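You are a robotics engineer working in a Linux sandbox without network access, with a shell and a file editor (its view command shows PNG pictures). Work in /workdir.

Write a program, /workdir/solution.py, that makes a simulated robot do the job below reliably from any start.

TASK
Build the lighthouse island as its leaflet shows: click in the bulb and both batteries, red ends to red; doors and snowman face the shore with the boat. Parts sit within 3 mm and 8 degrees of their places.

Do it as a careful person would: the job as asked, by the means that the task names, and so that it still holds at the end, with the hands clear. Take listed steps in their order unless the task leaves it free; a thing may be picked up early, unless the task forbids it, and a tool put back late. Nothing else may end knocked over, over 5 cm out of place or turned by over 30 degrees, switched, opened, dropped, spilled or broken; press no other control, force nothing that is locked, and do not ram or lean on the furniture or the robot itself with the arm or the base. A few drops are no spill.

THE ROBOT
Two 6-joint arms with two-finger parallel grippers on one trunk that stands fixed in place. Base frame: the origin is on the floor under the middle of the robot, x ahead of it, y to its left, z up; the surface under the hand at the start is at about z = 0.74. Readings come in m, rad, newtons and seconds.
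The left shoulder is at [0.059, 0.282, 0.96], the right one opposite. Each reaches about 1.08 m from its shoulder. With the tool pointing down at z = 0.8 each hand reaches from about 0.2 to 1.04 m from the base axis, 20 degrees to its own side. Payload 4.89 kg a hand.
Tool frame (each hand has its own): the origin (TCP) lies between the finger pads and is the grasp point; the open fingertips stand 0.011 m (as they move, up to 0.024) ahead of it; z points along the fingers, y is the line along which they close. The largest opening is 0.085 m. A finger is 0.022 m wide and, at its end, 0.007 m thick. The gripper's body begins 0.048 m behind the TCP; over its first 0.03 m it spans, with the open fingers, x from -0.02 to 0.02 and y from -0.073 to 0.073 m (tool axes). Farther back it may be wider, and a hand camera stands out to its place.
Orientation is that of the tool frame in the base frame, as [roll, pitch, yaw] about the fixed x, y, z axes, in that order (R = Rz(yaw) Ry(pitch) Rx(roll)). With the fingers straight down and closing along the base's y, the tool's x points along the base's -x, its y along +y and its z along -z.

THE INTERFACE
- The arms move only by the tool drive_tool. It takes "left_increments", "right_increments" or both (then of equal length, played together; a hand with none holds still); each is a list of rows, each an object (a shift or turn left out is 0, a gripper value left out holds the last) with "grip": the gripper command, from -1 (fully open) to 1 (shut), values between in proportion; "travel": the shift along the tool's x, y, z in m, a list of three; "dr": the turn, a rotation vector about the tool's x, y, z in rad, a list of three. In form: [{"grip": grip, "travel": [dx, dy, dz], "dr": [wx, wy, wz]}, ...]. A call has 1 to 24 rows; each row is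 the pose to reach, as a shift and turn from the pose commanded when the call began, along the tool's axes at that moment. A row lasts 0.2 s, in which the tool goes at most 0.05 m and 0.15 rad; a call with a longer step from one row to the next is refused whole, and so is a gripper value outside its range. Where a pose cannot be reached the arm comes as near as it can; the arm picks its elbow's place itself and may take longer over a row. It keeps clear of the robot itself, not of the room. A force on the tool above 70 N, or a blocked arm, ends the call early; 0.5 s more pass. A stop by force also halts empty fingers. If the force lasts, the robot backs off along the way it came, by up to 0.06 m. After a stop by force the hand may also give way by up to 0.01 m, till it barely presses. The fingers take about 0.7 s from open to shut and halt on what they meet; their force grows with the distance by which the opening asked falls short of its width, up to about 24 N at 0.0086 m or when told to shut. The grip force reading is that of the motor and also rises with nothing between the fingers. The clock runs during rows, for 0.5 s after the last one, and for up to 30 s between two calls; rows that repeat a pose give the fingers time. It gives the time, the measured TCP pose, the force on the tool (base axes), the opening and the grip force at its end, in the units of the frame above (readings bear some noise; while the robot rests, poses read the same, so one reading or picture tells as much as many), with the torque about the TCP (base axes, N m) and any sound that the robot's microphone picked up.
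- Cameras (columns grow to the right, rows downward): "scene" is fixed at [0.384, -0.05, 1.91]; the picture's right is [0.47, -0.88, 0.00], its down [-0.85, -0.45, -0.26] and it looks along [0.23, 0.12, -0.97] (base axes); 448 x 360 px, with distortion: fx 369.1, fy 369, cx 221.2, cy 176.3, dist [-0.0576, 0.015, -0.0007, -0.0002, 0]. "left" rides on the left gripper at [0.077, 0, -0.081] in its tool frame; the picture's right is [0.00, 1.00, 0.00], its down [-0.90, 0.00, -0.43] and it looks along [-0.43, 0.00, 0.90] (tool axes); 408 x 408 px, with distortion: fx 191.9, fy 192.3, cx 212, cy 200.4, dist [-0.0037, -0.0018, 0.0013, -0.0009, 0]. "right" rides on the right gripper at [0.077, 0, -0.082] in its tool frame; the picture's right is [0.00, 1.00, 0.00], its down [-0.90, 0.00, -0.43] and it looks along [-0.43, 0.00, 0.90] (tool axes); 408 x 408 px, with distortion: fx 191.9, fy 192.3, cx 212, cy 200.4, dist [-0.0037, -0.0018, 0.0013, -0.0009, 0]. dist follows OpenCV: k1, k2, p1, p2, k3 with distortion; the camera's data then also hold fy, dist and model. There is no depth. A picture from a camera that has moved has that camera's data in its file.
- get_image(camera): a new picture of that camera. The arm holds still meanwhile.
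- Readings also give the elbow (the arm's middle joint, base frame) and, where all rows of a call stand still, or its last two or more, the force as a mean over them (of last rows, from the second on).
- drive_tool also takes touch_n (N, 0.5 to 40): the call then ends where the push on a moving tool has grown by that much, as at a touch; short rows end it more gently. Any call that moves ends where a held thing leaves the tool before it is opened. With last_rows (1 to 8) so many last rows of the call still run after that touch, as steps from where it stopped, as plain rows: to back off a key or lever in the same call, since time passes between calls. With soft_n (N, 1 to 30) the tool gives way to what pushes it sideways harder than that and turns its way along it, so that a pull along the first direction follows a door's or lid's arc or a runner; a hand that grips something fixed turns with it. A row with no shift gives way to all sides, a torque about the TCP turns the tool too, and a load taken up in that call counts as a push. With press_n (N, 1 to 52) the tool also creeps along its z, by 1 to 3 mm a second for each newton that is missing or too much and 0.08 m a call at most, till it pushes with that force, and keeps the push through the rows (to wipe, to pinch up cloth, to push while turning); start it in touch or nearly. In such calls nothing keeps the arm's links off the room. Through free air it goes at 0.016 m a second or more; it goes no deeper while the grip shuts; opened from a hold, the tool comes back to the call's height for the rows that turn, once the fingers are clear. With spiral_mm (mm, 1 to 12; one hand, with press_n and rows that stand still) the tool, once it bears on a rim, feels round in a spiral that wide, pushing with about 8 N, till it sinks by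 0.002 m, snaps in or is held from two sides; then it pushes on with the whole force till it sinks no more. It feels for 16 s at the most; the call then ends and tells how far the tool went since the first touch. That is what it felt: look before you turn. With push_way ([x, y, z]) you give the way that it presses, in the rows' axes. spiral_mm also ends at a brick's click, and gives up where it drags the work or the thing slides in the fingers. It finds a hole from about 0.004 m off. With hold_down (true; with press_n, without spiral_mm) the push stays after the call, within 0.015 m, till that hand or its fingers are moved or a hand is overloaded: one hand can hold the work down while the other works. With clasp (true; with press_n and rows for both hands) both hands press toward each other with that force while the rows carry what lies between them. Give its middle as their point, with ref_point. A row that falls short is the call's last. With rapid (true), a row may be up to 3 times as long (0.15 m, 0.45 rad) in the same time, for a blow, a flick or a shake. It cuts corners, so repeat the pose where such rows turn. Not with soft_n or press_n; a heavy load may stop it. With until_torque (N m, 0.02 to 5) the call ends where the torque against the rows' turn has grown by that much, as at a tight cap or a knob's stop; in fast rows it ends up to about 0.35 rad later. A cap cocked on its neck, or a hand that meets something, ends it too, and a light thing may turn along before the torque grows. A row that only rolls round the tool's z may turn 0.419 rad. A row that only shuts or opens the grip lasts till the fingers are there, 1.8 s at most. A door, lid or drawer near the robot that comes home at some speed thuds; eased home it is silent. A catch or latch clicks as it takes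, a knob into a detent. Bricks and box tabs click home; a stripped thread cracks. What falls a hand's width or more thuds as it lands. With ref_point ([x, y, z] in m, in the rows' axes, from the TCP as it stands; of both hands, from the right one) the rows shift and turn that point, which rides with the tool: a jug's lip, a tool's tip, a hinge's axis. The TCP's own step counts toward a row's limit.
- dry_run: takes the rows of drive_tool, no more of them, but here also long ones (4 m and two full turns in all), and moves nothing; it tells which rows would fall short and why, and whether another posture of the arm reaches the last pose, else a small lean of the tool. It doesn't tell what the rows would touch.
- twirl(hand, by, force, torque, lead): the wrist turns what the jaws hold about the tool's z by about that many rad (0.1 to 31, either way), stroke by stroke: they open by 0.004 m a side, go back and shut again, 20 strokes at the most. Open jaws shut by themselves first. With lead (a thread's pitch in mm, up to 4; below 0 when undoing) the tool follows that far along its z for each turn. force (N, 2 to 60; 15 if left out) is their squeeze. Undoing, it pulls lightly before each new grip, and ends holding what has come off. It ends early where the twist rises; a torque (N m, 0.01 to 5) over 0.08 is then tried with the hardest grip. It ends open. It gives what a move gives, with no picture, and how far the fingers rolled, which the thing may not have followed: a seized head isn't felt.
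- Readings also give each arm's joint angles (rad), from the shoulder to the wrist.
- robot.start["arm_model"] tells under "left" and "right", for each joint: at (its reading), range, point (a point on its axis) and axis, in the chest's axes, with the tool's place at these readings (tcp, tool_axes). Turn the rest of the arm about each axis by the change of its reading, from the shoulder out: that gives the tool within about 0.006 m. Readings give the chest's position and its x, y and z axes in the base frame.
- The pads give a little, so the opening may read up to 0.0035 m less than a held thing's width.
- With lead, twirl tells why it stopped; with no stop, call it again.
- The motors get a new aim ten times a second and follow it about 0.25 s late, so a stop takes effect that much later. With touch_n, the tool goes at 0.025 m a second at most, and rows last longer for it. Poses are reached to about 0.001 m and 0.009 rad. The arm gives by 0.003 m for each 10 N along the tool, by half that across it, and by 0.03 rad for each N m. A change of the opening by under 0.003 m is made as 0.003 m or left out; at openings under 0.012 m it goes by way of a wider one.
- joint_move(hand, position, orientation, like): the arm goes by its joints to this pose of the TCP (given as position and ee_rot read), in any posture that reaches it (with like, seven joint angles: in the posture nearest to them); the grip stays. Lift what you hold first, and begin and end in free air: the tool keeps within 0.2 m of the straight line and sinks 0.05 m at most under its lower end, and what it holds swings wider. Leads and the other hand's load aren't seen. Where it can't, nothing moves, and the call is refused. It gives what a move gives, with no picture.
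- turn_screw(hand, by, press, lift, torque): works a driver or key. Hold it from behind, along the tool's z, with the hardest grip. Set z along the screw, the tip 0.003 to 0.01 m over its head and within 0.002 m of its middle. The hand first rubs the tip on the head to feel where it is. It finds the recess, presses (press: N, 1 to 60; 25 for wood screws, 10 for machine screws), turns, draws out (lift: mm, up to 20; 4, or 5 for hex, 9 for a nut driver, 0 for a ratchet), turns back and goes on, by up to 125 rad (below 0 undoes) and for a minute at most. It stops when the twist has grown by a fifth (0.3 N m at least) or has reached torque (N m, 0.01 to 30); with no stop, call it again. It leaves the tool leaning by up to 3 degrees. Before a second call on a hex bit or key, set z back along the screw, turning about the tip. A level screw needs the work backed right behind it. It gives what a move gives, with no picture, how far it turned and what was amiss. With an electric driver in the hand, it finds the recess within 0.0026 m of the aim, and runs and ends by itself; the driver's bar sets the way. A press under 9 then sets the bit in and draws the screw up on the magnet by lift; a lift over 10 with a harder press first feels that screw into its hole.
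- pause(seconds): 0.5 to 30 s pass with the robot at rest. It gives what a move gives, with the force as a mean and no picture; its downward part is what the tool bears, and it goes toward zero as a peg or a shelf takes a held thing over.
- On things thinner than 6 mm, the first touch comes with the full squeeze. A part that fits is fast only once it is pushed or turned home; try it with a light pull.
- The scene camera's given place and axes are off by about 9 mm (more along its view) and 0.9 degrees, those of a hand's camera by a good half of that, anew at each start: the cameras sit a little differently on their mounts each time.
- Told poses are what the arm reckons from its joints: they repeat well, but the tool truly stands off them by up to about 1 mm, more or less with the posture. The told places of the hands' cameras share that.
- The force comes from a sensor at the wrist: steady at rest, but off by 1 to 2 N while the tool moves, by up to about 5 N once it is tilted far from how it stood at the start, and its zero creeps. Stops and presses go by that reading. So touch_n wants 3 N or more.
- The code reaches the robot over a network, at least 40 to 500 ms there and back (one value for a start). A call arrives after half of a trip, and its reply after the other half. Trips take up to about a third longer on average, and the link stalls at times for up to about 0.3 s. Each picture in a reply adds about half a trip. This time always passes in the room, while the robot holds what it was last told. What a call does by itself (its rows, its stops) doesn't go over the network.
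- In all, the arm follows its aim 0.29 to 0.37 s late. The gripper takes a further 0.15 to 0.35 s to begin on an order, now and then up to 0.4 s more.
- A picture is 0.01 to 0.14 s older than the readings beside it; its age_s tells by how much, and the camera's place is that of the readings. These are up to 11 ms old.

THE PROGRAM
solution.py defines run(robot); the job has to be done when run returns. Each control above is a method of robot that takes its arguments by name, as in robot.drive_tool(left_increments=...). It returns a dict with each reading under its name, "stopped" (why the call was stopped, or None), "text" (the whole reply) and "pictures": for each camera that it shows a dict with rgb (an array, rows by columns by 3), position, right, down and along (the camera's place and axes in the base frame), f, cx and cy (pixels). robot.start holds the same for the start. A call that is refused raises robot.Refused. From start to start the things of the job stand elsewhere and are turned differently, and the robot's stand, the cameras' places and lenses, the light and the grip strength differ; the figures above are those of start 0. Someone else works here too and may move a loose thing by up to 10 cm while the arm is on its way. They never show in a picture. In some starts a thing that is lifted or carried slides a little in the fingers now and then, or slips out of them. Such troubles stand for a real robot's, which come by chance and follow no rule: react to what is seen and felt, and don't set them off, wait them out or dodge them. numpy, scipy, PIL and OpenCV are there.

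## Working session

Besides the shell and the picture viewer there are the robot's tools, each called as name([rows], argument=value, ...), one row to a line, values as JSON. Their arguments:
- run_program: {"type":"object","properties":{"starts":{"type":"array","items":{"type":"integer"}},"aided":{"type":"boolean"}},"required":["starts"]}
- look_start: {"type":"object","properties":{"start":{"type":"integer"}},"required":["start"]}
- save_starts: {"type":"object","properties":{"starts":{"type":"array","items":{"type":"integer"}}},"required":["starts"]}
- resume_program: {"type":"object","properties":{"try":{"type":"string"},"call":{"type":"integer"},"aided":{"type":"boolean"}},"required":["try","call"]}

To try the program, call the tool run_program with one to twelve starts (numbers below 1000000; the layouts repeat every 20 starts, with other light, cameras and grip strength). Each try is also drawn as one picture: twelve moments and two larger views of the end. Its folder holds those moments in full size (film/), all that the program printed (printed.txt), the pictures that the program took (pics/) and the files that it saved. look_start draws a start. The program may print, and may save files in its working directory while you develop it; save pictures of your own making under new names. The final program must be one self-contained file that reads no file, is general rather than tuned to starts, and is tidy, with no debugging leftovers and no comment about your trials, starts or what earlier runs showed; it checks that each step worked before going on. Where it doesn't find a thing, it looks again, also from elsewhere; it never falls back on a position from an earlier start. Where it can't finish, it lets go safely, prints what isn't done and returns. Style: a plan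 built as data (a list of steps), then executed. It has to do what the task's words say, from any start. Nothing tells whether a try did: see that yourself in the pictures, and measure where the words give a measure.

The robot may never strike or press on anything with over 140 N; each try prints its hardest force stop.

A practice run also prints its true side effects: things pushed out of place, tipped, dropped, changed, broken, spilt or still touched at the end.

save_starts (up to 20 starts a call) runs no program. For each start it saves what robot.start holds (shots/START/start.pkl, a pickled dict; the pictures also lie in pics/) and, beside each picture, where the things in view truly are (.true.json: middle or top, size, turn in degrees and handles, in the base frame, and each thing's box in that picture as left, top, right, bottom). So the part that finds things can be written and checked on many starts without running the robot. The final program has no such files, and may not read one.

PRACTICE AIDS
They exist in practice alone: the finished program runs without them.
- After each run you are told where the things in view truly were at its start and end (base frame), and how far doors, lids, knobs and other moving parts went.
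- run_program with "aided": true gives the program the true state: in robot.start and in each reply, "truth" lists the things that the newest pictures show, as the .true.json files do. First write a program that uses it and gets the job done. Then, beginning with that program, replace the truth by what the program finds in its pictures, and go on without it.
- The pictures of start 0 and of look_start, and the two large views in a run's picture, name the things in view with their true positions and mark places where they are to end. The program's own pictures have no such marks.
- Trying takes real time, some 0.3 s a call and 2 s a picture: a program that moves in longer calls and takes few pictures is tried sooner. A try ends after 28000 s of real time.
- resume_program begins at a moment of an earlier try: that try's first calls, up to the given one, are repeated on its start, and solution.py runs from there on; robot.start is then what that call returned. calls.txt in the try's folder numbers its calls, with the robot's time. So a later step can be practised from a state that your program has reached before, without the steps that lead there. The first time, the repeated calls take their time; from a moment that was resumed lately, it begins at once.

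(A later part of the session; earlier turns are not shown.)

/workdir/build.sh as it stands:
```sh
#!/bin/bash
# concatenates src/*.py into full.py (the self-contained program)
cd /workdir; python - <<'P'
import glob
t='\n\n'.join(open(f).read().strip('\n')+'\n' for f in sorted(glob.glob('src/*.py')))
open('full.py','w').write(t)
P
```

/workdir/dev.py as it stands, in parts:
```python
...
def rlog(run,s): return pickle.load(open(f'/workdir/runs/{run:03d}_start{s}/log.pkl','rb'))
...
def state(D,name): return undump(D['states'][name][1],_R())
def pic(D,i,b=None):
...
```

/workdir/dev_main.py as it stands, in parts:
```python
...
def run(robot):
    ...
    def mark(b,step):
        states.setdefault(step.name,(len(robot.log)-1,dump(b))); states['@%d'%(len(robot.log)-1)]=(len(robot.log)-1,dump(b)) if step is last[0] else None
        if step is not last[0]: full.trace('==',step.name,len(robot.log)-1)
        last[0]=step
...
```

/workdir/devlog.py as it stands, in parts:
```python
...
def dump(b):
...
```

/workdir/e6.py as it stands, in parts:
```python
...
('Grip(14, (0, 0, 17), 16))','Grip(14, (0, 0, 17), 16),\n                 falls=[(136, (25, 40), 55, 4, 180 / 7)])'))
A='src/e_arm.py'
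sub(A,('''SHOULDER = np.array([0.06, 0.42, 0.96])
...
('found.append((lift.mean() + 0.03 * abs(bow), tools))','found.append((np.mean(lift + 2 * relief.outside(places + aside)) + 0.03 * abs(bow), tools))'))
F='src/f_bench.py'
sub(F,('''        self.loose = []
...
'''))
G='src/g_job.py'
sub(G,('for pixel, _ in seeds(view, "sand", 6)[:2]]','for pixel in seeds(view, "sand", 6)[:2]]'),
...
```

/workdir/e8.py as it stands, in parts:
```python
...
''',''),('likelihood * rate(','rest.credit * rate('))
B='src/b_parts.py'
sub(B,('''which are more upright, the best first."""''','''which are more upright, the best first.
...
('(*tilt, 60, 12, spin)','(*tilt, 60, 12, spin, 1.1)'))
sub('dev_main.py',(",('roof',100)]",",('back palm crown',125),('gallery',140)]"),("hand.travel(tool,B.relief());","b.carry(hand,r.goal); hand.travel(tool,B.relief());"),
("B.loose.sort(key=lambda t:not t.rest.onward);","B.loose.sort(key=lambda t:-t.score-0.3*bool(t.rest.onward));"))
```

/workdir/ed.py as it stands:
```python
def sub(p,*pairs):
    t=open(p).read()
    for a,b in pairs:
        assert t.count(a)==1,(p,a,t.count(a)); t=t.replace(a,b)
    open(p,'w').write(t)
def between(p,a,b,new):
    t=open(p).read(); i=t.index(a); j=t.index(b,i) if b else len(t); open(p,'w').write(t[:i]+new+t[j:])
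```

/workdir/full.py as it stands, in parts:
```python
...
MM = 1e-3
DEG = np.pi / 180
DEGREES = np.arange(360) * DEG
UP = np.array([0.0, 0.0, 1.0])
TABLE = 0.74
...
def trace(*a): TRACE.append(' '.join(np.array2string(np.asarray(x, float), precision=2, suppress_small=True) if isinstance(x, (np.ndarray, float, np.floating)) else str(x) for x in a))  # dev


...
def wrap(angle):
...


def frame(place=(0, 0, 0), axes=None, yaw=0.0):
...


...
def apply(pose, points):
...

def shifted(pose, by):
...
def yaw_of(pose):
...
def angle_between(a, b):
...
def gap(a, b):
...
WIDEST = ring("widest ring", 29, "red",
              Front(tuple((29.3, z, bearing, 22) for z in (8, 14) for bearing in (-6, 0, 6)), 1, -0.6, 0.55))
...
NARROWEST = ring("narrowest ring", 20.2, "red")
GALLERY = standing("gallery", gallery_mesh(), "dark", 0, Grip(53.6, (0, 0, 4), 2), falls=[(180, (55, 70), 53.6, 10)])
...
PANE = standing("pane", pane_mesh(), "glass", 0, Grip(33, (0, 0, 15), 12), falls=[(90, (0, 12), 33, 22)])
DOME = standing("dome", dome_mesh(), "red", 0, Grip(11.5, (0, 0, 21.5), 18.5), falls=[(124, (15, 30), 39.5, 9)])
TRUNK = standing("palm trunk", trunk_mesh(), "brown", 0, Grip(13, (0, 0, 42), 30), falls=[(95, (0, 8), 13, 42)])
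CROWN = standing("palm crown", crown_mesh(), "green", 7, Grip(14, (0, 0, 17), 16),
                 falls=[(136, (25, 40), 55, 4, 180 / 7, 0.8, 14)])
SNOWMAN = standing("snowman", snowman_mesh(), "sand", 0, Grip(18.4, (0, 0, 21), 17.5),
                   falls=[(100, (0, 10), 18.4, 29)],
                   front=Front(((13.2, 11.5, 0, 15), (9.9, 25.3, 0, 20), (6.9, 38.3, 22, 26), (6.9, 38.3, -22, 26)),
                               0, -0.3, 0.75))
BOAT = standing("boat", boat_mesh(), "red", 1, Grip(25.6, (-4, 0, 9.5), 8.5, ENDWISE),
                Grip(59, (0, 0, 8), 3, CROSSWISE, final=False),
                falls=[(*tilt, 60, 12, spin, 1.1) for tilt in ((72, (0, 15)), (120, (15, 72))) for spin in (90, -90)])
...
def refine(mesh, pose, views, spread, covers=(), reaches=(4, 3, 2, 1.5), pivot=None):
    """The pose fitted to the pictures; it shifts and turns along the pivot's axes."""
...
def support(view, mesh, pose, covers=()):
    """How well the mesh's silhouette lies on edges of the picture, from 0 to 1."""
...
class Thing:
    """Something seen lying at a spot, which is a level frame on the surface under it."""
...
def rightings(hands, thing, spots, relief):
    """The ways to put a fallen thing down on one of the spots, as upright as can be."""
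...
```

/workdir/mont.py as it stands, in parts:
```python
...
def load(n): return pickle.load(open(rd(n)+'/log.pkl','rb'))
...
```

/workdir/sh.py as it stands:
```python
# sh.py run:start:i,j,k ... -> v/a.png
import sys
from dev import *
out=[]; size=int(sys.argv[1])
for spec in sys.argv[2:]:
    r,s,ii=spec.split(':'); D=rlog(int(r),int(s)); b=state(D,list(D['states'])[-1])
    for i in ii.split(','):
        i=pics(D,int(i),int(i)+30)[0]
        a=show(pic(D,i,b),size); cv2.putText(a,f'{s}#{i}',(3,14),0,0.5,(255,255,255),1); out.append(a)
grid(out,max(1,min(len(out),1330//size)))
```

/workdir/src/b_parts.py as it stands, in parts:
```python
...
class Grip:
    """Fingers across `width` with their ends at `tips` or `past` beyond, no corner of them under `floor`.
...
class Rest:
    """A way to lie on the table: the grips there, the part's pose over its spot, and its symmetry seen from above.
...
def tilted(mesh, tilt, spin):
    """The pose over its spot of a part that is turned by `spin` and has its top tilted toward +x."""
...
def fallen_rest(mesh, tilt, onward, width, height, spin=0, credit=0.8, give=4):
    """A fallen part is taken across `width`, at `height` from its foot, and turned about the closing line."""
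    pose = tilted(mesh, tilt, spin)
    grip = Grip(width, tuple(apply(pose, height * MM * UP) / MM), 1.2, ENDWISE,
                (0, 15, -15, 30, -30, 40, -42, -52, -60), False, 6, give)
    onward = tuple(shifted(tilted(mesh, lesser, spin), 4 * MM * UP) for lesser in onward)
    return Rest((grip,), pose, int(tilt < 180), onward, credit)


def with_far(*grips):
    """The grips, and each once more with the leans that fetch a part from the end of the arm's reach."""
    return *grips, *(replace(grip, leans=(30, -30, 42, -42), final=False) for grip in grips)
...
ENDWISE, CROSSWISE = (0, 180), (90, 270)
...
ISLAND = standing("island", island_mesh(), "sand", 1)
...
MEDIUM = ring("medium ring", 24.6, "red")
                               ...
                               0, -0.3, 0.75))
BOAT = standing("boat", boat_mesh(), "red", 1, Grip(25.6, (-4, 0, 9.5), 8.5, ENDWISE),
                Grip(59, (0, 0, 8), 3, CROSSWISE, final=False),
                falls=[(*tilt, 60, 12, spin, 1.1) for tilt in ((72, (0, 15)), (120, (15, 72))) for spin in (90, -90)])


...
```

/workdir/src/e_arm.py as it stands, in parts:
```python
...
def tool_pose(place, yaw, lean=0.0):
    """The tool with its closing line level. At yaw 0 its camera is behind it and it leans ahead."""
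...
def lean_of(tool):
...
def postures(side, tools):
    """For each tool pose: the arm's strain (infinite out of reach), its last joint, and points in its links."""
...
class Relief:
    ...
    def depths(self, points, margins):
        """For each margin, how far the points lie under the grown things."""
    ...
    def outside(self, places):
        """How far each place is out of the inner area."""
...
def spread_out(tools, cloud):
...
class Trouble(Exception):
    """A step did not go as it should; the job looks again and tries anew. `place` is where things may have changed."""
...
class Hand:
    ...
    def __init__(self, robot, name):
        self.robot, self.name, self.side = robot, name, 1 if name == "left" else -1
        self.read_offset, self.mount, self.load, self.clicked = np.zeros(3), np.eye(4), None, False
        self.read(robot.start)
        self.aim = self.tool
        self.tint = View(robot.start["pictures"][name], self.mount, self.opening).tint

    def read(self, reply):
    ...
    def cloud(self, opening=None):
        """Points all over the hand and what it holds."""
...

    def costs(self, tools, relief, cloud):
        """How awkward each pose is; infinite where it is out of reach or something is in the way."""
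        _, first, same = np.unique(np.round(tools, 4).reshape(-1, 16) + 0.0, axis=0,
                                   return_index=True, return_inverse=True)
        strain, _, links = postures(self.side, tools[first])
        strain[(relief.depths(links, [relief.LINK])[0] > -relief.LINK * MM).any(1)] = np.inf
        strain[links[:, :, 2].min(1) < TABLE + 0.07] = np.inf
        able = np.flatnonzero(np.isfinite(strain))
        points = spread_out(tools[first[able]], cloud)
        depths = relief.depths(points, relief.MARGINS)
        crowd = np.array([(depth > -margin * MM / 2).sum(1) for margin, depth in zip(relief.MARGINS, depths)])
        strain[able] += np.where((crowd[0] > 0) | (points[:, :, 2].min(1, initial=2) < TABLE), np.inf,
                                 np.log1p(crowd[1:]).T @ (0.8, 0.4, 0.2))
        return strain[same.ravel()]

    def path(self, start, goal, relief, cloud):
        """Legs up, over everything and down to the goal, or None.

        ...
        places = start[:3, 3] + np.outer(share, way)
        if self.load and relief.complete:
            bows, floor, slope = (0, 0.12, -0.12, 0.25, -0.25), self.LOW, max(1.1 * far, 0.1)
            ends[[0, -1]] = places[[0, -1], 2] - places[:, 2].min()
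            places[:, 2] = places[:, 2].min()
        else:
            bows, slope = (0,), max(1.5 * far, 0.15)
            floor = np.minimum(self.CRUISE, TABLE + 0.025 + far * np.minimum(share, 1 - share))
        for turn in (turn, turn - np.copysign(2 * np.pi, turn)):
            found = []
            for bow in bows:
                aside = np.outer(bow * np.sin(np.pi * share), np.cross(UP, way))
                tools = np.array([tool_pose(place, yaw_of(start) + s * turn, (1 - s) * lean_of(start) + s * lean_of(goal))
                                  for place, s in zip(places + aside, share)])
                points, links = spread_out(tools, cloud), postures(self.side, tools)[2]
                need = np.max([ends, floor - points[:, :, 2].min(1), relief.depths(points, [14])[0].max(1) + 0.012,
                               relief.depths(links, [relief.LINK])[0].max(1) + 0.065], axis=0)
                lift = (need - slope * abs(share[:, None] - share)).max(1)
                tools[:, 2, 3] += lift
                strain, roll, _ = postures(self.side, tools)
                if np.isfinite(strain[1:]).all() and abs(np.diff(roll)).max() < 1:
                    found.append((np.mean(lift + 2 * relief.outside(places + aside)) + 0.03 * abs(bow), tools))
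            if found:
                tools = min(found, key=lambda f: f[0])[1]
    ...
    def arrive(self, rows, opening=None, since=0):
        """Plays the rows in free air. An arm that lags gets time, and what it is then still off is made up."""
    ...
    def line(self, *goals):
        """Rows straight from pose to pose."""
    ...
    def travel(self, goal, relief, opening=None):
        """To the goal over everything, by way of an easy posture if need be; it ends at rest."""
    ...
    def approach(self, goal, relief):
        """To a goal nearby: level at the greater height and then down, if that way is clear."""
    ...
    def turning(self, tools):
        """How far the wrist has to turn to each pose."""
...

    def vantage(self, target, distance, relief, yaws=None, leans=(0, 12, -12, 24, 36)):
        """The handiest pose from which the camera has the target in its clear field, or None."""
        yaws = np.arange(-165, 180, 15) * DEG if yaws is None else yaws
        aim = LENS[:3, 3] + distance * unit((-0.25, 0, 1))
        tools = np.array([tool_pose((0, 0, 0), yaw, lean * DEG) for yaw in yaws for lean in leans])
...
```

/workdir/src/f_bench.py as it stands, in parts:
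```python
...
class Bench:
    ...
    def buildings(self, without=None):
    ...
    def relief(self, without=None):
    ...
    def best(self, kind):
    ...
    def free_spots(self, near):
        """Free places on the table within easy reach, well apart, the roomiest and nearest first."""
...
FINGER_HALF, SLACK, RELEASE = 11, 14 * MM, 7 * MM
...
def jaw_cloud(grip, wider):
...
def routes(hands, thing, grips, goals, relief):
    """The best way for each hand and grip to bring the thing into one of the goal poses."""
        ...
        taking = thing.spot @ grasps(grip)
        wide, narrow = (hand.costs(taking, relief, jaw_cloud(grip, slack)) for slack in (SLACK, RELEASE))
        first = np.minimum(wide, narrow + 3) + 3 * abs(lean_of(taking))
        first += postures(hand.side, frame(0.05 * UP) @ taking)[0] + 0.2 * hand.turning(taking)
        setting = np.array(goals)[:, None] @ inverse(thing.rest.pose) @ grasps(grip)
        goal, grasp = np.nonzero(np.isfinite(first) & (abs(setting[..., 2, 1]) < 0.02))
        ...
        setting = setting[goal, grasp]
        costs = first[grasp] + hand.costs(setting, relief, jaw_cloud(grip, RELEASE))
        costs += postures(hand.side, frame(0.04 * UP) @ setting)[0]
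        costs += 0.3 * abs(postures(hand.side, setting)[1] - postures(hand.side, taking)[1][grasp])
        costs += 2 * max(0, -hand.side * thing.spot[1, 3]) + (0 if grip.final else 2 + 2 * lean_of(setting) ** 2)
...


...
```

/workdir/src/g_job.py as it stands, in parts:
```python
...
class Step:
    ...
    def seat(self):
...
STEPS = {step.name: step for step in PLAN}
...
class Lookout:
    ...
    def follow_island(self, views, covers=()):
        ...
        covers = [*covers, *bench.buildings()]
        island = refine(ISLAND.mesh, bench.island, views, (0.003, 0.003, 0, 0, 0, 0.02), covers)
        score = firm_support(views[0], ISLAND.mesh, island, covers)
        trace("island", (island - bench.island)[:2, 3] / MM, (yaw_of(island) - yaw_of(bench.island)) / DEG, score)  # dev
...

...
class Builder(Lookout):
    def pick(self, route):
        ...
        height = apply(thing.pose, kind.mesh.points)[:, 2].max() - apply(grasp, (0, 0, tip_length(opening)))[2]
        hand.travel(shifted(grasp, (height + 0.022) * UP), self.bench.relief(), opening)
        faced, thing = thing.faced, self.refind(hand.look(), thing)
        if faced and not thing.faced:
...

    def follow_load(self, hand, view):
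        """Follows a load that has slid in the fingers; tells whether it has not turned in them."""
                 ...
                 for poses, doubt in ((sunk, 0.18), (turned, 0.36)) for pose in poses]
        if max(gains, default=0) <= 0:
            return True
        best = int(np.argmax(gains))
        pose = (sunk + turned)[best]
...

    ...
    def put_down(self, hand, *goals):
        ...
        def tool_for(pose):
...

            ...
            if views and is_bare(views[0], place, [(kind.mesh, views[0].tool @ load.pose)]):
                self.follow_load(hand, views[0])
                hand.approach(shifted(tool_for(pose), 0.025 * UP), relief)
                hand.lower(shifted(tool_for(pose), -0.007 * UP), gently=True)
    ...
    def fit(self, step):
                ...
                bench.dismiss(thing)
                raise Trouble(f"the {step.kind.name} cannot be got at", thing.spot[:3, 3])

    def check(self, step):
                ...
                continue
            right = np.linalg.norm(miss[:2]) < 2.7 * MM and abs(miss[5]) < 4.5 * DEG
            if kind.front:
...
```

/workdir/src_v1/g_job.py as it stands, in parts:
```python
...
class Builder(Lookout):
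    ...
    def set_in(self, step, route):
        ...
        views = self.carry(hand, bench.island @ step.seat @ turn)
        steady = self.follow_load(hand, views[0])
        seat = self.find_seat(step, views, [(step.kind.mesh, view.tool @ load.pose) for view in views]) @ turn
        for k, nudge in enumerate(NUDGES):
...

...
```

```bash
cd /workdir && cat > e1.py <<'E'
from ed import *
sub('src/b_parts.py',
('''    """A fallen part is taken across `width`, at `height` from its foot, and turned about the closing line."""
    pose = tilted(mesh, tilt, spin)
    grip = Grip(width, tuple(apply(pose, height * MM * UP) / MM), 1.2, ENDWISE,
                (0, 15, -15, 30, -30, 40, -42, -52, -60), False, 6, give)
    onward = tuple(shifted(tilted(mesh, lesser, spin), 4 * MM * UP) for lesser in onward)
    return Rest((grip,), pose, int(tilt < 180), onward, credit)
''','''    """A fallen part is taken across `width`, at `height` from its foot, and turned about the closing line.

    Where that cannot be done, it is first moved by its other sides."""
    pose = tilted(mesh, tilt, spin)
    grips = (Grip(width, tuple(apply(pose, height * MM * UP) / MM), 1.2, ENDWISE,
                  (0, 15, -15, 30, -30, 40, -42, -52, -60), False, 6, give),
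             Grip(np.ptp(apply(pose, mesh.points)[:, 0]) / MM, (0, 0, 2), 1.5, CROSSWISE, final=False, give=8))
    onward = tuple(shifted(tilted(mesh, lesser, spin), 4 * MM * UP) for lesser in onward)
    return Rest(grips, pose, int(tilt < 180), onward, credit)
'''),
('''Grip(25.6, (-4, 0, 9.5), 8.5, ENDWISE),''','''Grip(25.2, (-9, 0, 6.5), 6, ENDWISE),'''),
('''                falls=[(*tilt, 60, 12, spin, 1.1) for tilt in ((72, (0, 15)), (120, (15, 72))) for spin in (90, -90)])''',
'''                falls=[(*tilt, 60, 12, spin, 1.1) for tilt in ((72, (0, 15)), (120, (15, 72))) for spin in (90, -90)]
                + [(166, (60, 75), 26, 14, 0, 1.1)])'''))
sub('src/e_arm.py',
('''        self.read(robot.start)
''','''        self.tried = []
        self.read(robot.start)
'''),
('''        for turn in (turn, turn - np.copysign(2 * np.pi, turn)):
''','''        for margin, turn in product((14, 4), (turn, turn - np.copysign(2 * np.pi, turn))):
'''),
('relief.depths(points, [14])[0].max(1) + 0.012,','relief.depths(points, [margin])[0].max(1) + 0.012,'),
('''    def vantage(self''','''    def staleness(self, tools):
        """A cost for grasps like those tried before; after several tries it is infinite."""
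        like = sum(np.exp(-(((tools - tried) * (2, 2, 2, 40)) ** 2).sum((1, 2))) for tried in self.tried)
        return np.where(like > 2.5, np.inf, 3 * like)

    def vantage(self'''))
sub('src/f_bench.py',('first = np.minimum(wide, narrow + 3) + 3 * abs(lean_of(taking))','first = np.minimum(wide, narrow + 3) + 3 * abs(lean_of(taking)) + hand.staleness(taking)'))
sub('src/g_job.py',
('''        island = refine(ISLAND.mesh, bench.island, views, (0.003, 0.003, 0, 0, 0, 0.02), covers)
''','''        starts = [bench.island @ frame((x * MM, y * MM, 0)) for x, y in ((0, 0), (2.5, 0), (-2.5, 0), (0, 2.5), (0, -2.5))]
        island = max((refine(ISLAND.mesh, start, views, (0.003, 0.003, 0, 0, 0, 0.02), covers) for start in starts),
                     key=lambda pose: support(views[0], ISLAND.mesh, pose, covers))
'''),
('''        hand.travel(shifted(grasp, (height + 0.022) * UP), self.bench.relief(), opening)
''','''        hand.tried.append(grasp)
        hand.travel(shifted(grasp, (height + 0.022) * UP), self.bench.relief(), opening)
'''),
('''        if max(gains, default=0) <= 0:
            return True
''','''        if max(gains, default=0) <= 0:
            return steady > 0.18 and abs(hand.opening - load.width) < 2 * MM
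'''),
('''                raise Trouble(f"the {step.kind.name} cannot be got at", thing.spot[:3, 3])''','''                raise Trouble(f"the {step.kind.name} cannot be got at")'''),
('hand.approach(shifted(tool_for(pose), 0.025 * UP), relief)','hand.approach(shifted(tool_for(pose), (0.02 if steady else 0.045) * UP), relief)'),
('                self.follow_load(hand, views[0])\n','                steady = self.follow_load(hand, views[0])\n'),
('''            right = np.linalg.norm(miss[:2]) < 2.7 * MM and''','''            right = np.linalg.norm(miss[:2]) < (2.7 if kind.symmetry else 4) * MM and'''))
E
python e1.py && ./build.sh && cat > t49.py <<'E'
import sys,time
from dev import *
n=0; out=[]
for f in sorted(glob.glob('runs/021_start*')):
    D=pickle.load(open(f+'/log.pkl','rb')); tr=open(f+'/trace.txt').read().split('\n')
    S=sorted([(v[0],k) for k,v in D['states'].items() if v]); res=[]
    for k,l in enumerate(tr):
        if l.startswith('island ['):
            i=int([x for x in tr[:k] if '[pic' in x][-1].split()[1])
            if i>420: continue
            b=state(D,[s for j,s in S if j<i][-1]); B=b.bench; v=pic(D,i,b); cov=B.buildings(); t0=time.time()
            starts=[B.island@frame((x*MM,y*MM,0)) for x,y in ((0,0),(2.5,0),(-2.5,0),(0,2.5),(0,-2.5))]
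            I=[refine(ISLAND.mesh,s,[v],(0.003,0.003,0,0,0,0.02),cov) for s in starts]; sc=[support(v,ISLAND.mesh,p,cov) for p in I]; j=np.argmax(sc)
            d=gap(I[j],I[0])/MM; n+=1
            if d>0.5: res.append('#%d %.1fmm %.2f>%.2f'%(i,d,sc[0],sc[j]))
    print(f[-7:],res,round(time.time()-t0,2))
print(n)
E
python t49.py; python t48.py | head -3; python - <<'E'
from dev import *
D=rlog(21,26); k=[k for k,v in D['states'].items() if v and k[0]=='@'][-1]; b=state(D,k); B=b.bench
for h in b.hands: h.tried=[]
th=B.best(MEDIUM); st=STEPS['medium ring']
for go in range(8):
    R=list(routes(b.hands,th,th.rest.finals,[B.island@st.seat@frame(yaw=t) for t in st.turns],B.relief(th)))
    if not R: print('none'); break
    r=min(R,key=lambda r:r.cost); g=th.spot@r.grasp; h=r.hand; h.tried.append(g)
    print(r.cost,yaw_of(g)/DEG,lean_of(g)/DEG,h.path(h.aim,shifted(g,0.047*UP),B.relief(),np.r_[h.cloud(),h.cloud(0.062)]) is not None)
E
```

```text
start14 ['#319 1.5mm 0.58>0.62', '#400 2.1mm 0.77>0.78'] 0.66
start20 ['#300 2.1mm 0.68>0.73', '#349 3.0mm 0.48>0.76', '#361 3.1mm 0.51>0.77', '#363 3.1mm 0.53>0.80', '#372 3.6mm 0.47>0.78', '#389 3.3mm 0.48>0.78', '#398 3.1mm 0.51>0.79', '#400 2.8mm 0.52>0.79', '#409 3.6mm 0.49>0.79'] 0.51
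start22 ['#62 2.4mm 0.21>0.22'] 0.49
start24 ['#352 2.6mm 0.54>0.64'] 0.52
start26 [] 0.43
start34 ['#317 3.4mm 0.58>0.66'] 0.52
99
[ 0.898 -0.074] -4.861051874585195
9.303606542543408 -30.00000000000003 29.999999999999996 False
10.02071441350255 150.0 -29.999999999999996 False
12.303606542543447 -30.00000000000003 29.999999999999996 False
13.020714413502589 150.0 -29.999999999999996 False
15.303606542543484 -30.00000000000003 29.999999999999996 False
16.020714413502624 150.0 -29.999999999999996 False
noneTraceback (most recent call last):
  File "/workdir/t48.py", line 5, in <module>
    R=list(routes(b.hands,th,th.rest.finals,[B.island@st.seat@frame(yaw=t) for t in st.turns],B.relief(th)))
  File "/workdir/full.py", line 1438, in routes
    first = np.minimum(wide, narrow + 3) + 3 * abs(lean_of(taking)) + hand.staleness(taking)
                                                                      ~~~~~~~~~~~~~~^^^^^^^^
  File "/workdir/full.py", line 1263, in staleness
    like = sum(np.exp(-(((tools - tried) * (2, 2, 2, 40)) ** 2).sum((1, 2))) for tried in self.tried)
                                                                                          ^^^^^^^^^^
AttributeError: 'Hand' object has no attribute 'tried'
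```

```bash
cd /workdir && cat > e1.py <<'E'
from ed import *
sub('src/e_arm.py',
('''    def costs(self, tools, relief, cloud):
        """How awkward each pose is; infinite where it is out of reach or something is in the way."""''',
'''    def costs(self, tools, relief, cloud, lift=0.0):
        """How awkward each pose is; infinite where something is in the way, or it or the way up is out of reach."""'''),
('''                                 np.log1p(crowd[1:]).T @ (0.8, 0.4, 0.2))
''','''                                 np.log1p(crowd[1:]).T @ (0.8, 0.4, 0.2))
        raised = tools[first[able]]
        raised[:, 2, 3] += np.maximum(depths[1].max(1, initial=-1) + 0.012, lift)
        strain[able] += postures(self.side, raised)[0]
'''))
sub('src/f_bench.py',
('hand.costs(taking, relief, jaw_cloud(grip, slack)) for','hand.costs(taking, relief, jaw_cloud(grip, slack), 0.05) for'),
('''        first += postures(hand.side, frame(0.05 * UP) @ taking)[0] + 0.2 * hand.turning(taking)
''','''        first += 0.2 * hand.turning(taking)
'''),
('''hand.costs(setting, relief, jaw_cloud(grip, RELEASE))
        costs += postures(hand.side, frame(0.04 * UP) @ setting)[0]
''','''hand.costs(setting, relief, jaw_cloud(grip, RELEASE), 0.04)
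'''))
E
python e1.py && ./build.sh && cat > t50.py <<'E'
from dev import *
D=rlog(21,26); k=[k for k,v in D['states'].items() if v and k[0]=='@'][-1]; b=state(D,k); B=b.bench
for h in b.hands: h.tried=[]
th=B.best(MEDIUM); st=STEPS['medium ring']
for mode in (0,1):
  for go in range(4):
    R=list(routes(b.hands,th,th.rest.grips if mode else th.rest.finals,[B.free_spots(th.spot[:3,3])[0]@frame(yaw=t) if mode else B.island@st.seat@frame(yaw=t) for t in st.turns],B.relief(th)))
    if not R: print('none'); break
    r=min(R,key=lambda r:r.cost); g=th.spot@r.grasp; h=r.hand; h.tried.append(g)
    print(mode,r.cost,yaw_of(g)/DEG,lean_of(g)/DEG,r.slack,h.path(h.aim,shifted(g,0.047*UP),B.relief(),np.r_[h.cloud(),h.cloud(0.062)]) is not None)
    for op in (0.054,0.062,0.085): print('   ',op,[round(B.relief().depths(apply(shifted(g,0.047*UP),h.cloud(op)),[m])[0].max(),3) for m in (0,4,8,14)])
E
python t50.py; python sh.py 440 21:26:153,155
```

```text
0 9.30360654254341 -30.00000000000003 29.999999999999996 0.014 False
    0.054 [np.float64(-0.098), np.float64(-0.027), np.float64(0.08), np.float64(0.096)]
    0.062 [np.float64(-0.098), np.float64(-0.062), np.float64(0.081), np.float64(0.097)]
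    0.085 [np.float64(0.058), np.float64(0.071), np.float64(0.117), np.float64(0.158)]
0 10.020714413502551 150.0 -29.999999999999996 0.014 False
    0.054 [np.float64(-0.051), np.float64(-0.028), np.float64(0.08), np.float64(0.094)]
    0.062 [np.float64(-0.098), np.float64(-0.048), np.float64(0.081), np.float64(0.097)]
    0.085 [np.float64(0.059), np.float64(0.071), np.float64(0.118), np.float64(0.155)]
0 12.303606542543447 -30.00000000000003 29.999999999999996 0.014 False
    0.054 [np.float64(-0.098), np.float64(-0.027), np.float64(0.08), np.float64(0.096)]
    0.062 [np.float64(-0.098), np.float64(-0.062), np.float64(0.081), np.float64(0.097)]
    0.085 [np.float64(0.058), np.float64(0.071), np.float64(0.117), np.float64(0.158)]
0 13.020714413502589 150.0 -29.999999999999996 0.014 False
    0.054 [np.float64(-0.051), np.float64(-0.028), np.float64(0.08), np.float64(0.094)]
    0.062 [np.float64(-0.098), np.float64(-0.048), np.float64(0.081), np.float64(0.097)]
    0.085 [np.float64(0.059), np.float64(0.071), np.float64(0.118), np.float64(0.155)]
1 8.554372471766264 -45.000000000000014 42.0 0.014 True
    0.054 [np.float64(-0.79), np.float64(-0.028), np.float64(-0.024), np.float64(-0.017)]
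    0.062 [np.float64(-0.792), np.float64(-0.056), np.float64(-0.026), np.float64(-0.019)]
    0.085 [np.float64(-0.797), np.float64(-0.13), np.float64(-0.122), np.float64(-0.094)]
1 8.824764170160492 135.0 -42.0 0.014 False
    0.054 [np.float64(-0.053), np.float64(-0.025), np.float64(-0.024), np.float64(-0.017)]
    0.062 [np.float64(-0.14), np.float64(-0.053), np.float64(-0.026), np.float64(-0.019)]
    0.085 [np.float64(-0.14), np.float64(-0.13), np.float64(-0.122), np.float64(-0.094)]
1 11.554372471766303 -45.000000000000014 42.0 0.014 True
    0.054 [np.float64(-0.79), np.float64(-0.028), np.float64(-0.024), np.float64(-0.017)]
    0.062 [np.float64(-0.792), np.float64(-0.056), np.float64(-0.026), np.float64(-0.019)]
    0.085 [np.float64(-0.797), np.float64(-0.13), np.float64(-0.122), np.float64(-0.094)]
1 11.824764170160531 135.0 -42.0 0.014 False
    0.054 [np.float64(-0.053), np.float64(-0.025), np.float64(-0.024), np.float64(-0.017)]
    0.062 [np.float64(-0.14), np.float64(-0.053), np.float64(-0.026), np.float64(-0.019)]
    0.085 [np.float64(-0.14), np.float64(-0.13), np.float64(-0.122), np.float64(-0.094)]
```

View /workdir/v/a.png

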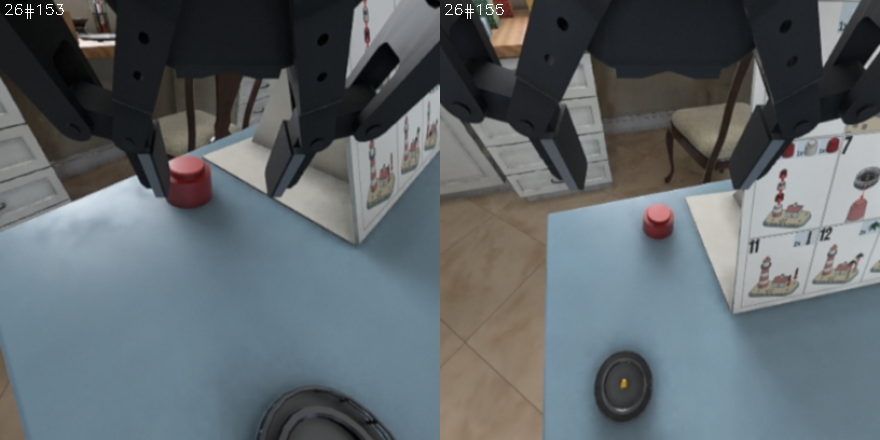

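```bash
cd /workdir && cat > e1.py <<'E'
from ed import *
between('src/e_arm.py','    def path(self','    def rows(self','''    def path(self, start, goal, relief, cloud):
        """Legs up, over everything and down to the goal, or None.

        Where all things are known, a load is led round them and kept low, so that it cannot fall far."""
        turn, share = wrap(yaw_of(goal) - yaw_of(start)), np.linspace(0, 1, 41)
        way, ends = (goal - start)[:3, 3], np.zeros(len(share))
        far, low = np.linalg.norm(way[:2]), bool(self.load) and relief.complete
        places, leans = start[:3, 3] + np.outer(share, way), np.linspace(lean_of(start), lean_of(goal), len(share))
        if low:
            floor, slope = self.LOW, max(1.1 * far, 0.1)
            ends[[0, -1]] = places[[0, -1], 2] - places[:, 2].min()
            places[:, 2] = places[:, 2].min()
        else:
            floor = np.minimum(self.CRUISE, TABLE + 0.025 + far * np.minimum(share, 1 - share))
            slope = max(1.5 * far, 0.15)
        for margin, turn in product((14, 4), (turn, turn - np.copysign(2 * np.pi, turn))):
            found = []
            for bow in (0, 0.12, -0.12, 0.25, -0.25):
                bowed = places + np.outer(bow * np.sin(np.pi * share), np.cross(UP, way))
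                tools = np.array(list(map(tool_pose, bowed, yaw_of(start) + share * turn, leans)))
                points, links = spread_out(tools, cloud), postures(self.side, tools)[2]
                need = np.max([ends, floor - points[:, :, 2].min(1), relief.depths(points, [margin])[0].max(1) + 0.012,
                               relief.depths(links, [relief.LINK])[0].max(1) + 0.065], axis=0)
                lift = (need - slope * abs(share[:, None] - share)).max(1)
                tools[:, 2, 3] += lift
                strain, roll, _ = postures(self.side, tools)
                if np.isfinite(strain[1:]).all() and abs(np.diff(roll)).max() < 1:
                    found.append((low * np.mean(lift + 2 * relief.outside(bowed)) + 0.03 * abs(bow), tools))
            if found:
                tools = min(found, key=lambda f: f[0])[1]
                return [[start, tools[0]], list(tools), [tools[-1], goal]]
        return None

''')
between('src/e_arm.py','    def travel(self','    def approach(self','''    def travel(self, goal, relief, opening=None):
        """To the goal over everything, by way of an easy posture if need be; it ends at rest."""
        before, after = self.cloud(), self.cloud(opening)
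        legs = self.path(self.aim, goal, relief, np.r_[before, after])
        if legs is None:
            easy = tool_pose((0.5, 0.2 * self.side, TABLE + 0.3), 0)
            first, second = self.path(self.aim, easy, relief, before), self.path(easy, goal, relief, after)
            if first is None or second is None:
                raise Trouble(f"the {self.name} hand has no way there")
            legs = first + second
        rows = [self.rows(leg) for leg in legs]
        self.arrive(sum(rows, []) + [goal], opening, sum(map(len, rows[:-2])))

''')
E
python e1.py && ./build.sh && sed -i 's/h.path(h.aim,shifted(g,0.047\*UP),B.relief(),np.r_\[h.cloud(),h.cloud(0.062)\])/h.path(tool_pose((0.5,0.2,TABLE+0.3),0),shifted(g,0.047*UP),B.relief(),h.cloud(0.062))/; /for op in/d' t50.py && python t50.py && cat > t51.py <<'E'
from dev import *
import time
D=rlog(21,24); b=state(D,'@378') if D['states'].get('@378') else state(D,'boat'); 
S=sorted([(v[0],k) for k,v in D['states'].items() if v]); b=state(D,[k for j,k in S if j<=378][-1]); B=b.bench
for h in b.hands: h.tried=[]
th=B.best(BOAT); print(th.spot[:3,3],BOAT.rests.index(th.rest)); relief=B.relief(th); t0=time.time()
spots=B.free_spots(th.spot[:3,3])[:3]; print(len(rightings(b.hands,th,spots,relief)),time.time()-t0)
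turned=[replace(th,spot=spots[0]@frame(yaw=y)) for y in DEGREES[::30]]
ok=[t for t in turned if rightings(b.hands,t,spots,relief)]; print(len(ok),time.time()-t0)
for r in routes(b.hands,th,th.rest.grips,[t.pose for t in ok],relief): print(r.cost,r.hand.name,r.grip.width,lean_of(r.grasp)/DEG)
for k in (WIDEST,NARROWEST,GALLERY,PANE,DOME,TRUNK,CROWN,SNOWMAN,BOAT):
    for r in k.rests[1:]:
        t=Thing(k,r,frame((0.5,-0.35,TABLE),yaw=1.0),1); R=rightings(b.hands,t,spots,relief)
        print(k.name,round(angle_between(r.pose[:3,2],UP)/DEG),[round(g.width) for g in r.grips],[(round(angle_between(x.goal[:3,2],UP)/DEG),round(lean_of(x.grasp)/DEG)) for x in R][:3])
E
python t51.py
```

```text
0 9.30360654254341 -30.00000000000003 29.999999999999996 0.014 True
0 10.020714413502551 150.0 -29.999999999999996 0.014 True
0 12.303606542543447 -30.00000000000003 29.999999999999996 0.014 True
0 13.020714413502589 150.0 -29.999999999999996 0.014 True
1 8.554372471766264 -45.000000000000014 42.0 0.014 True
1 8.824764170160492 135.0 -42.0 0.014 True
1 11.554372471766303 -45.000000000000014 42.0 0.014 True
1 11.824764170160531 135.0 -42.0 0.014 True
[ 0.733 -0.344  0.74 ] 0
0 0.16739630699157715
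0 0.16991162300109863
widest ring 95 [56, 37] [(0, -52)]
widest ring 180 [56, 58] [(95, -52), (95, -42), (95, 40)]
narrowest ring 95 [39, 36] [(0, -52)]
narrowest ring 180 [39, 41] [(95, -52), (95, -42), (95, 40)]
narrowest ring 132 [39, 46] [(30, -60)]
gallery 180 [54, 54] [(70, -60), (70, 40), (70, 40)]
pane 90 [33, 36] [(0, -52)]
dome 124 [40, 37] [(30, -52)]
palm trunk 95 [13, 74] [(0, -60)]
palm crown 136 [55, 41] [(40, -52)]
snowman 100 [18, 56] [(0, -60)]
boat 72 [60, 29] [(0, -42)]
boat 72 [60, 29] [(0, -42)]
boat 120 [60, 30] [(15, -60)]
boat 120 [60, 30] [(15, -60)]
boat 166 [26, 59] [(60, -60)]
```

```bash
cd /workdir && python - <<'E'
from ed import *
sub('dev_main.py',("states['@%d'%(len(robot.log)-1)]=(len(robot.log)-1,dump(b)) if step is last[0] else None","states['@%d'%(len(robot.log)-1)]=(len(robot.log)-1,dump(b))"))
sub('t51.py',("th=B.best(BOAT); print","th=state(D,'end').bench.best(BOAT) or state(D,'end').bench.mistaken[0]; B.loose=[th]; print"),("for k in (WIDEST","for k in () and (WIDEST"))
E
python t51.py; echo "job 6" > mode.txt; cp dev_main.py solution.py
```

```text
[ 0.664 -0.157  0.74 ] 2
0 0.2313861846923828
12 1.2511870861053467
5.832229645320847 left 28.789689876204083 -10.0
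4.909465709830467 right 28.789689876204083 20.0
```

run_program(starts=[0,2,3,5,7,9])

```text
start 0: the program ran to its end; ended at 1057 s after 517 calls; force stops 0; side effects: none; picture: runs/022_start0/film.png
truly, at the start (base frame, m): island base middle [0.647, 0.071, 0.761], turned 45.0 degrees; widest tower ring middle [0.582, 0.404, 0.756], turned 0.0 degrees; wide tower ring middle [0.955, 0.421, 0.756], turned -16.0 degrees; medium tower ring middle [0.667, 0.463, 0.756], turned -157.0 degrees; narrow tower ring middle [0.507, 0.321, 0.756], turned -52.0 degrees; narrowest tower ring middle [0.85, 0.214, 0.756], turned 121.0 degrees; lighthouse gallery middle [0.763, 0.364, 0.75], turned 132.0 degrees; lantern pane middle [0.928, 0.318, 0.758], turned -45.0 degrees; lantern dome middle [0.843, 0.402, 0.757], turned 102.0 degrees; keeper cottage middle [0.64, -0.185, 0.759], turned 161.0 degrees; cottage roof middle [0.745, -0.168, 0.762], turned -97.0 degrees; palm trunk middle [0.919, -0.242, 0.776], turned 135.0 degrees; palm crown middle [0.659, -0.3, 0.754], turned -154.0 degrees; palm trunk middle [0.784, -0.371, 0.776], turned 171.0 degrees; palm crown middle [0.717, -0.404, 0.754], turned 94.0 degrees; little rowboat middle [0.867, -0.117, 0.753], turned 84.0 degrees
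truly, at the end (base frame, m): island base middle [0.647, 0.071, 0.761], turned 45.0 degrees; widest tower ring middle [0.574, 0.024, 0.78], turned 44.0 degrees; wide tower ring middle [0.574, 0.025, 0.806], turned -46.0 degrees; medium tower ring middle [0.574, 0.025, 0.832], turned -27.0 degrees; narrow tower ring middle [0.574, 0.024, 0.858], turned -82.0 degrees; narrowest tower ring middle [0.574, 0.024, 0.884], turned 106.0 degrees; lighthouse gallery middle [0.574, 0.024, 0.904], turned 60.0 degrees; lantern pane middle [0.574, 0.024, 0.924], turned -75.0 degrees; lantern dome middle [0.574, 0.024, 0.952], turned 72.0 degrees; keeper cottage middle [0.643, 0.106, 0.783], turned 45.0 degrees; cottage roof middle [0.644, 0.106, 0.817], turned -135.0 degrees; palm trunk middle [0.745, 0.115, 0.801], turned -173.0 degrees; palm crown middle [0.697, 0.169, 0.842], turned -109.0 degrees; palm trunk middle [0.697, 0.171, 0.8], turned -145.0 degrees; palm crown middle [0.743, 0.115, 0.843], turned 148.0 degrees; little rowboat middle [0.68, 0.039, 0.777], turned 45.0 degrees
The lighthouse island is built.

start 2: the program ran to its end; ended at 1019 s after 490 calls; force stops 0; side effects: none; picture: runs/022_start2/film.png
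truly, at the start (base frame, m): island base middle [0.617, -0.066, 0.761], turned -86.0 degrees; widest tower ring middle [0.426, -0.063, 0.756], turned -133.0 degrees; wide tower ring middle [0.674, 0.137, 0.756], turned -65.0 degrees; medium tower ring middle [0.467, 0.05, 0.756], turned 132.0 degrees; narrow tower ring middle [0.532, 0.131, 0.756], turned -48.0 degrees; narrowest tower ring middle [0.754, 0.345, 0.756], turned 21.0 degrees; lighthouse gallery middle [0.555, 0.239, 0.75], turned -15.0 degrees; lantern pane middle [0.432, 0.34, 0.758], turned 137.0 degrees; lantern dome middle [0.832, 0.245, 0.757], turned -131.0 degrees; keeper cottage middle [0.641, -0.275, 0.759], turned -26.0 degrees; cottage roof middle [0.634, -0.471, 0.762], turned 164.0 degrees; palm trunk middle [0.659, -0.374, 0.776], turned -156.0 degrees; palm crown middle [0.782, -0.48, 0.754], turned 139.0 degrees; palm trunk middle [0.84, -0.331, 0.776], turned 163.0 degrees; palm crown middle [0.378, -0.318, 0.754], turned 57.0 degrees; little rowboat middle [0.784, 0.137, 0.753], turned 23.0 degrees
truly, at the end (base frame, m): island base middle [0.617, -0.066, 0.761], turned -86.0 degrees; widest tower ring middle [0.63, 0.019, 0.78], turned -87.0 degrees; wide tower ring middle [0.63, 0.019, 0.806], turned -61.0 degrees; medium tower ring middle [0.63, 0.019, 0.832], turned 121.0 degrees; narrow tower ring middle [0.63, 0.018, 0.858], turned -59.0 degrees; narrowest tower ring middle [0.63, 0.018, 0.884], turned -20.0 degrees; lighthouse gallery middle [0.63, 0.018, 0.904], turned -26.0 degrees; lantern pane middle [0.63, 0.018, 0.924], turned 95.0 degrees; lantern dome middle [0.63, 0.018, 0.952], turned -156.0 degrees; keeper cottage middle [0.646, -0.086, 0.783], turned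 -86.0 degrees; cottage roof middle [0.646, -0.087, 0.817], turned -86.0 degrees; palm trunk middle [0.66, -0.17, 0.8], turned -138.0 degrees; palm crown middle [0.585, -0.169, 0.843], turned 171.0 degrees; palm trunk middle [0.586, -0.169, 0.801], turned -172.0 degrees; palm crown middle [0.661, -0.169, 0.842], turned 69.0 degrees; little rowboat middle [0.572, -0.069, 0.777], turned -86.0 degrees
The lighthouse island is built.

start 3: the program ran to its end; ended at 998 s after 473 calls; force stops 0; side effects: none; picture: runs/022_start3/film.png
truly, at the start (base frame, m): island base middle [0.675, 0.01, 0.761], turned -90.0 degrees; widest tower ring middle [0.781, 0.391, 0.756], turned 85.0 degrees; wide tower ring middle [0.678, 0.319, 0.756], turned 15.0 degrees; medium tower ring middle [0.392, 0.296, 0.756], turned -147.0 degrees; narrow tower ring middle [0.409, 0.114, 0.756], turned -148.0 degrees; narrowest tower ring middle [0.924, 0.321, 0.756], turned -163.0 degrees; lighthouse gallery middle [0.811, 0.256, 0.75], turned 153.0 degrees; lantern pane middle [0.538, 0.101, 0.758], turned -170.0 degrees; lantern dome middle [0.67, 0.236, 0.757], turned 166.0 degrees; keeper cottage middle [0.853, -0.387, 0.759], turned 53.0 degrees; cottage roof middle [0.715, -0.393, 0.762], turned -113.0 degrees; palm trunk middle [0.538, -0.129, 0.776], turned -103.0 degrees; palm crown middle [0.905, -0.272, 0.754], turned -115.0 degrees; palm trunk middle [0.496, -0.035, 0.776], turned 133.0 degrees; palm crown middle [0.736, -0.28, 0.754], turned -57.0 degrees; little rowboat middle [0.812, -0.116, 0.753], turned 89.0 degrees
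truly, at the end (base frame, m): island base middle [0.675, 0.01, 0.761], turned -90.0 degrees; widest tower ring middle [0.693, 0.095, 0.78], turned -88.0 degrees; wide tower ring middle [0.693, 0.095, 0.806], turned -15.0 degrees; medium tower ring middle [0.694, 0.094, 0.832], turned -161.0 degrees; narrow tower ring middle [0.694, 0.094, 0.858], turned -148.0 degrees; narrowest tower ring middle [0.694, 0.094, 0.884], turned -169.0 degrees; lighthouse gallery middle [0.694, 0.094, 0.904], turned 137.0 degrees; lantern pane middle [0.693, 0.094, 0.924], turned -170.0 degrees; lantern dome middle [0.693, 0.094, 0.952], turned 152.0 degrees; keeper cottage middle [0.703, -0.013, 0.783], turned -90.0 degrees; cottage roof middle [0.702, -0.013, 0.817], turned -90.0 degrees; palm trunk middle [0.637, -0.09, 0.801], turned -117.0 degrees; palm crown middle [0.637, -0.092, 0.842], turned -90.0 degrees; palm trunk middle [0.711, -0.096, 0.8], turned 133.0 degrees; palm crown middle [0.713, -0.097, 0.842], turned -39.0 degrees; little rowboat middle [0.629, 0.009, 0.777], turned -91.0 degrees
The lighthouse island is built.

start 5: the program ran to its end; ended at 894 s after 495 calls; force stops 0; side effects: none; picture: runs/022_start5/film.png
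truly, at the start (base frame, m): island base middle [0.574, -0.126, 0.761], turned -19.0 degrees; widest tower ring middle [0.694, 0.193, 0.756], turned -62.0 degrees; wide tower ring middle [0.796, 0.163, 0.756], turned 126.0 degrees; medium tower ring middle [0.715, 0.285, 0.756], turned 151.0 degrees; narrow tower ring middle [0.533, 0.07, 0.756], turned -122.0 degrees; narrowest tower ring middle [0.572, 0.245, 0.756], turned 16.0 degrees; lighthouse gallery middle [0.655, 0.087, 0.75], turned 56.0 degrees; lantern pane middle [0.986, 0.269, 0.758], turned -66.0 degrees; lantern dome middle [0.802, 0.001, 0.757], turned -5.0 degrees; keeper cottage middle [0.632, -0.302, 0.759], turned -177.0 degrees; cottage roof middle [0.65, -0.547, 0.762], turned -178.0 degrees; palm trunk middle [0.712, -0.321, 0.776], turned -164.0 degrees; palm crown middle [0.552, -0.413, 0.754], turned -76.0 degrees; palm trunk middle [0.868, -0.472, 0.776], turned 80.0 degrees; palm crown middle [0.794, -0.471, 0.754], turned 60.0 degrees; little rowboat middle [0.761, -0.378, 0.753], turned -145.0 degrees
truly, at the end (base frame, m): island base middle [0.574, -0.126, 0.761], turned -19.0 degrees; widest tower ring middle [0.5, -0.082, 0.78], turned -18.0 degrees; wide tower ring middle [0.501, -0.082, 0.806], turned 93.0 degrees; medium tower ring middle [0.501, -0.082, 0.832], turned 104.0 degrees; narrow tower ring middle [0.501, -0.082, 0.858], turned -127.0 degrees; narrowest tower ring middle [0.501, -0.082, 0.884], turned -3.0 degrees; lighthouse gallery middle [0.5, -0.082, 0.904], turned 56.0 degrees; lantern dome middle [0.5, -0.083, 0.952], turned -8.0 degrees; keeper cottage middle [0.605, -0.107, 0.783], turned -19.0 degrees; cottage roof middle [0.605, -0.107, 0.817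], turned 162.0 degrees; palm trunk middle [0.658, -0.194, 0.801], turned -153.0 degrees; palm crown middle [0.658, -0.195, 0.843], turned -70.0 degrees; palm trunk middle [0.687, -0.126, 0.8], turned 114.0 degrees; palm crown middle [0.687, -0.124, 0.842], turned 85.0 degrees; little rowboat middle [0.559, -0.17, 0.777], turned -19.0 degrees; sand snowman middle [0.484, -0.145, 0.79], turned -18.0 degrees
The lighthouse island is built.

start 7: the program ran to its end; ended at 675 s after 312 calls; force stops 0; side effects: none; picture: runs/022_start7/film.png
truly, at the start (base frame, m): island base middle [0.47, 0.004, 0.761], turned 16.0 degrees; widest tower ring middle [0.572, 0.173, 0.756], turned 68.0 degrees; wide tower ring middle [0.398, 0.188, 0.756], turned -155.0 degrees; medium tower ring middle [0.834, 0.239, 0.756], turned -120.0 degrees; narrow tower ring middle [0.425, 0.318, 0.756], turned 140.0 degrees; narrowest tower ring middle [0.715, 0.201, 0.756], turned 25.0 degrees; lighthouse gallery middle [0.74, 0.336, 0.75], turned -121.0 degrees; lantern pane middle [0.606, 0.343, 0.758], turned -27.0 degrees; lantern dome middle [0.667, 0.036, 0.757], turned -20.0 degrees; keeper cottage middle [0.829, -0.42, 0.759], turned -177.0 degrees; cottage roof middle [0.626, -0.278, 0.762], turned -156.0 degrees; palm trunk middle [0.443, -0.298, 0.776], turned -154.0 degrees; palm crown middle [0.718, -0.403, 0.754], turned 157.0 degrees; palm trunk middle [0.617, -0.395, 0.776], turned -125.0 degrees; palm crown middle [0.449, -0.456, 0.754], turned 22.0 degrees; little rowboat middle [0.699, 0.121, 0.753], turned 88.0 degrees
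truly, at the end (base frame, m): island base middle [0.47, 0.004, 0.761], turned 16.0 degrees; widest tower ring middle [0.383, -0.003, 0.78], turned 16.0 degrees; wide tower ring middle [0.383, -0.003, 0.806], turned 176.0 degrees; medium tower ring middle [0.383, -0.003, 0.832], turned -111.0 degrees; narrow tower ring middle [0.383, -0.003, 0.858], turned 96.0 degrees; narrowest tower ring middle [0.383, -0.003, 0.884], turned -3.0 degrees; lighthouse gallery middle [0.383, -0.003, 0.904], turned -165.0 degrees; lantern pane middle [0.606, 0.343, 0.758], turned -27.0 degrees; lantern dome middle [0.669, 0.03, 0.757], turned -22.0 degrees; keeper cottage middle [0.483, 0.036, 0.783], turned 16.0 degrees; cottage roof middle [0.483, 0.036, 0.817], turned -164.0 degrees; palm trunk middle [0.443, -0.298, 0.776], turned -154.0 degrees; palm crown middle [0.718, -0.403, 0.754], turned 157.0 degrees; palm trunk middle [0.617, -0.395, 0.776], turned -125.0 degrees; palm crown middle [0.449, -0.456, 0.754], turned 22.0 degrees; little rowboat middle [0.699, 0.121, 0.753], turned 88.0 degrees
Not done: bulb, pane, dome, back palm trunk, front palm trunk, back palm crown, front palm crown, snowman, boat

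start 9: the program ran to its end; ended at 1025 s after 336 calls; force stops 0; side effects: none; picture: runs/022_start9/film.png
truly, at the start (base frame, m): island base middle [0.733, 0.021, 0.761], turned -88.0 degrees; widest tower ring middle [0.545, 0.327, 0.756], turned -123.0 degrees; wide tower ring middle [0.779, 0.325, 0.756], turned 166.0 degrees; medium tower ring middle [0.758, 0.423, 0.756], turned 10.0 degrees; narrow tower ring middle [0.572, 0.124, 0.756], turned -178.0 degrees; narrowest tower ring middle [0.438, 0.35, 0.756], turned -121.0 degrees; lighthouse gallery middle [0.843, 0.428, 0.75], turned 136.0 degrees; lantern pane middle [0.666, 0.369, 0.758], turned -44.0 degrees; lantern dome middle [0.555, 0.413, 0.757], turned -136.0 degrees; keeper cottage middle [0.479, -0.262, 0.759], turned 143.0 degrees; cottage roof middle [0.645, -0.402, 0.762], turned 126.0 degrees; palm trunk middle [0.888, -0.289, 0.776], turned -31.0 degrees; palm crown middle [0.846, -0.176, 0.754], turned 38.0 degrees; palm trunk middle [0.594, 0.021, 0.776], turned 81.0 degrees; palm crown middle [0.597, -0.127, 0.754], turned 135.0 degrees; little rowboat middle [0.937, -0.201, 0.753], turned 114.0 degrees
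truly, at the end (base frame, m): island base middle [0.733, 0.021, 0.761], turned -88.0 degrees; widest tower ring middle [0.749, 0.107, 0.78], turned -89.0 degrees; wide tower ring middle [0.724, 0.173, 0.77], turned 172.0 degrees; medium tower ring middle [0.758, 0.423, 0.756], turned 10.0 degrees; narrow tower ring middle [0.572, 0.124, 0.756], turned -178.0 degrees; narrowest tower ring middle [0.438, 0.35, 0.756], turned -121.0 degrees; lighthouse gallery middle [0.843, 0.428, 0.75], turned 136.0 degrees; lantern pane middle [0.666, 0.369, 0.758], turned -44.0 degrees; lantern dome middle [0.555, 0.413, 0.757], turned -136.0 degrees; keeper cottage middle [0.762, 0.0, 0.783], turned -88.0 degrees; cottage roof middle [0.762, 0.0, 0.817], turned 92.0 degrees; palm trunk middle [0.888, -0.289, 0.776], turned -31.0 degrees; palm crown middle [0.846, -0.176, 0.754], turned 38.0 degrees; palm trunk middle [0.594, 0.021, 0.776], turned 81.0 degrees; palm crown middle [0.597, -0.127, 0.754], turned 135.0 degrees; little rowboat middle [0.937, -0.201, 0.753], turned 114.0 degrees
Not done: wide ring, medium ring, narrow ring, narrowest ring, gallery, bulb, pane, dome, back palm trunk, front palm trunk, back palm crown, front palm crown, snowman, boat
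```

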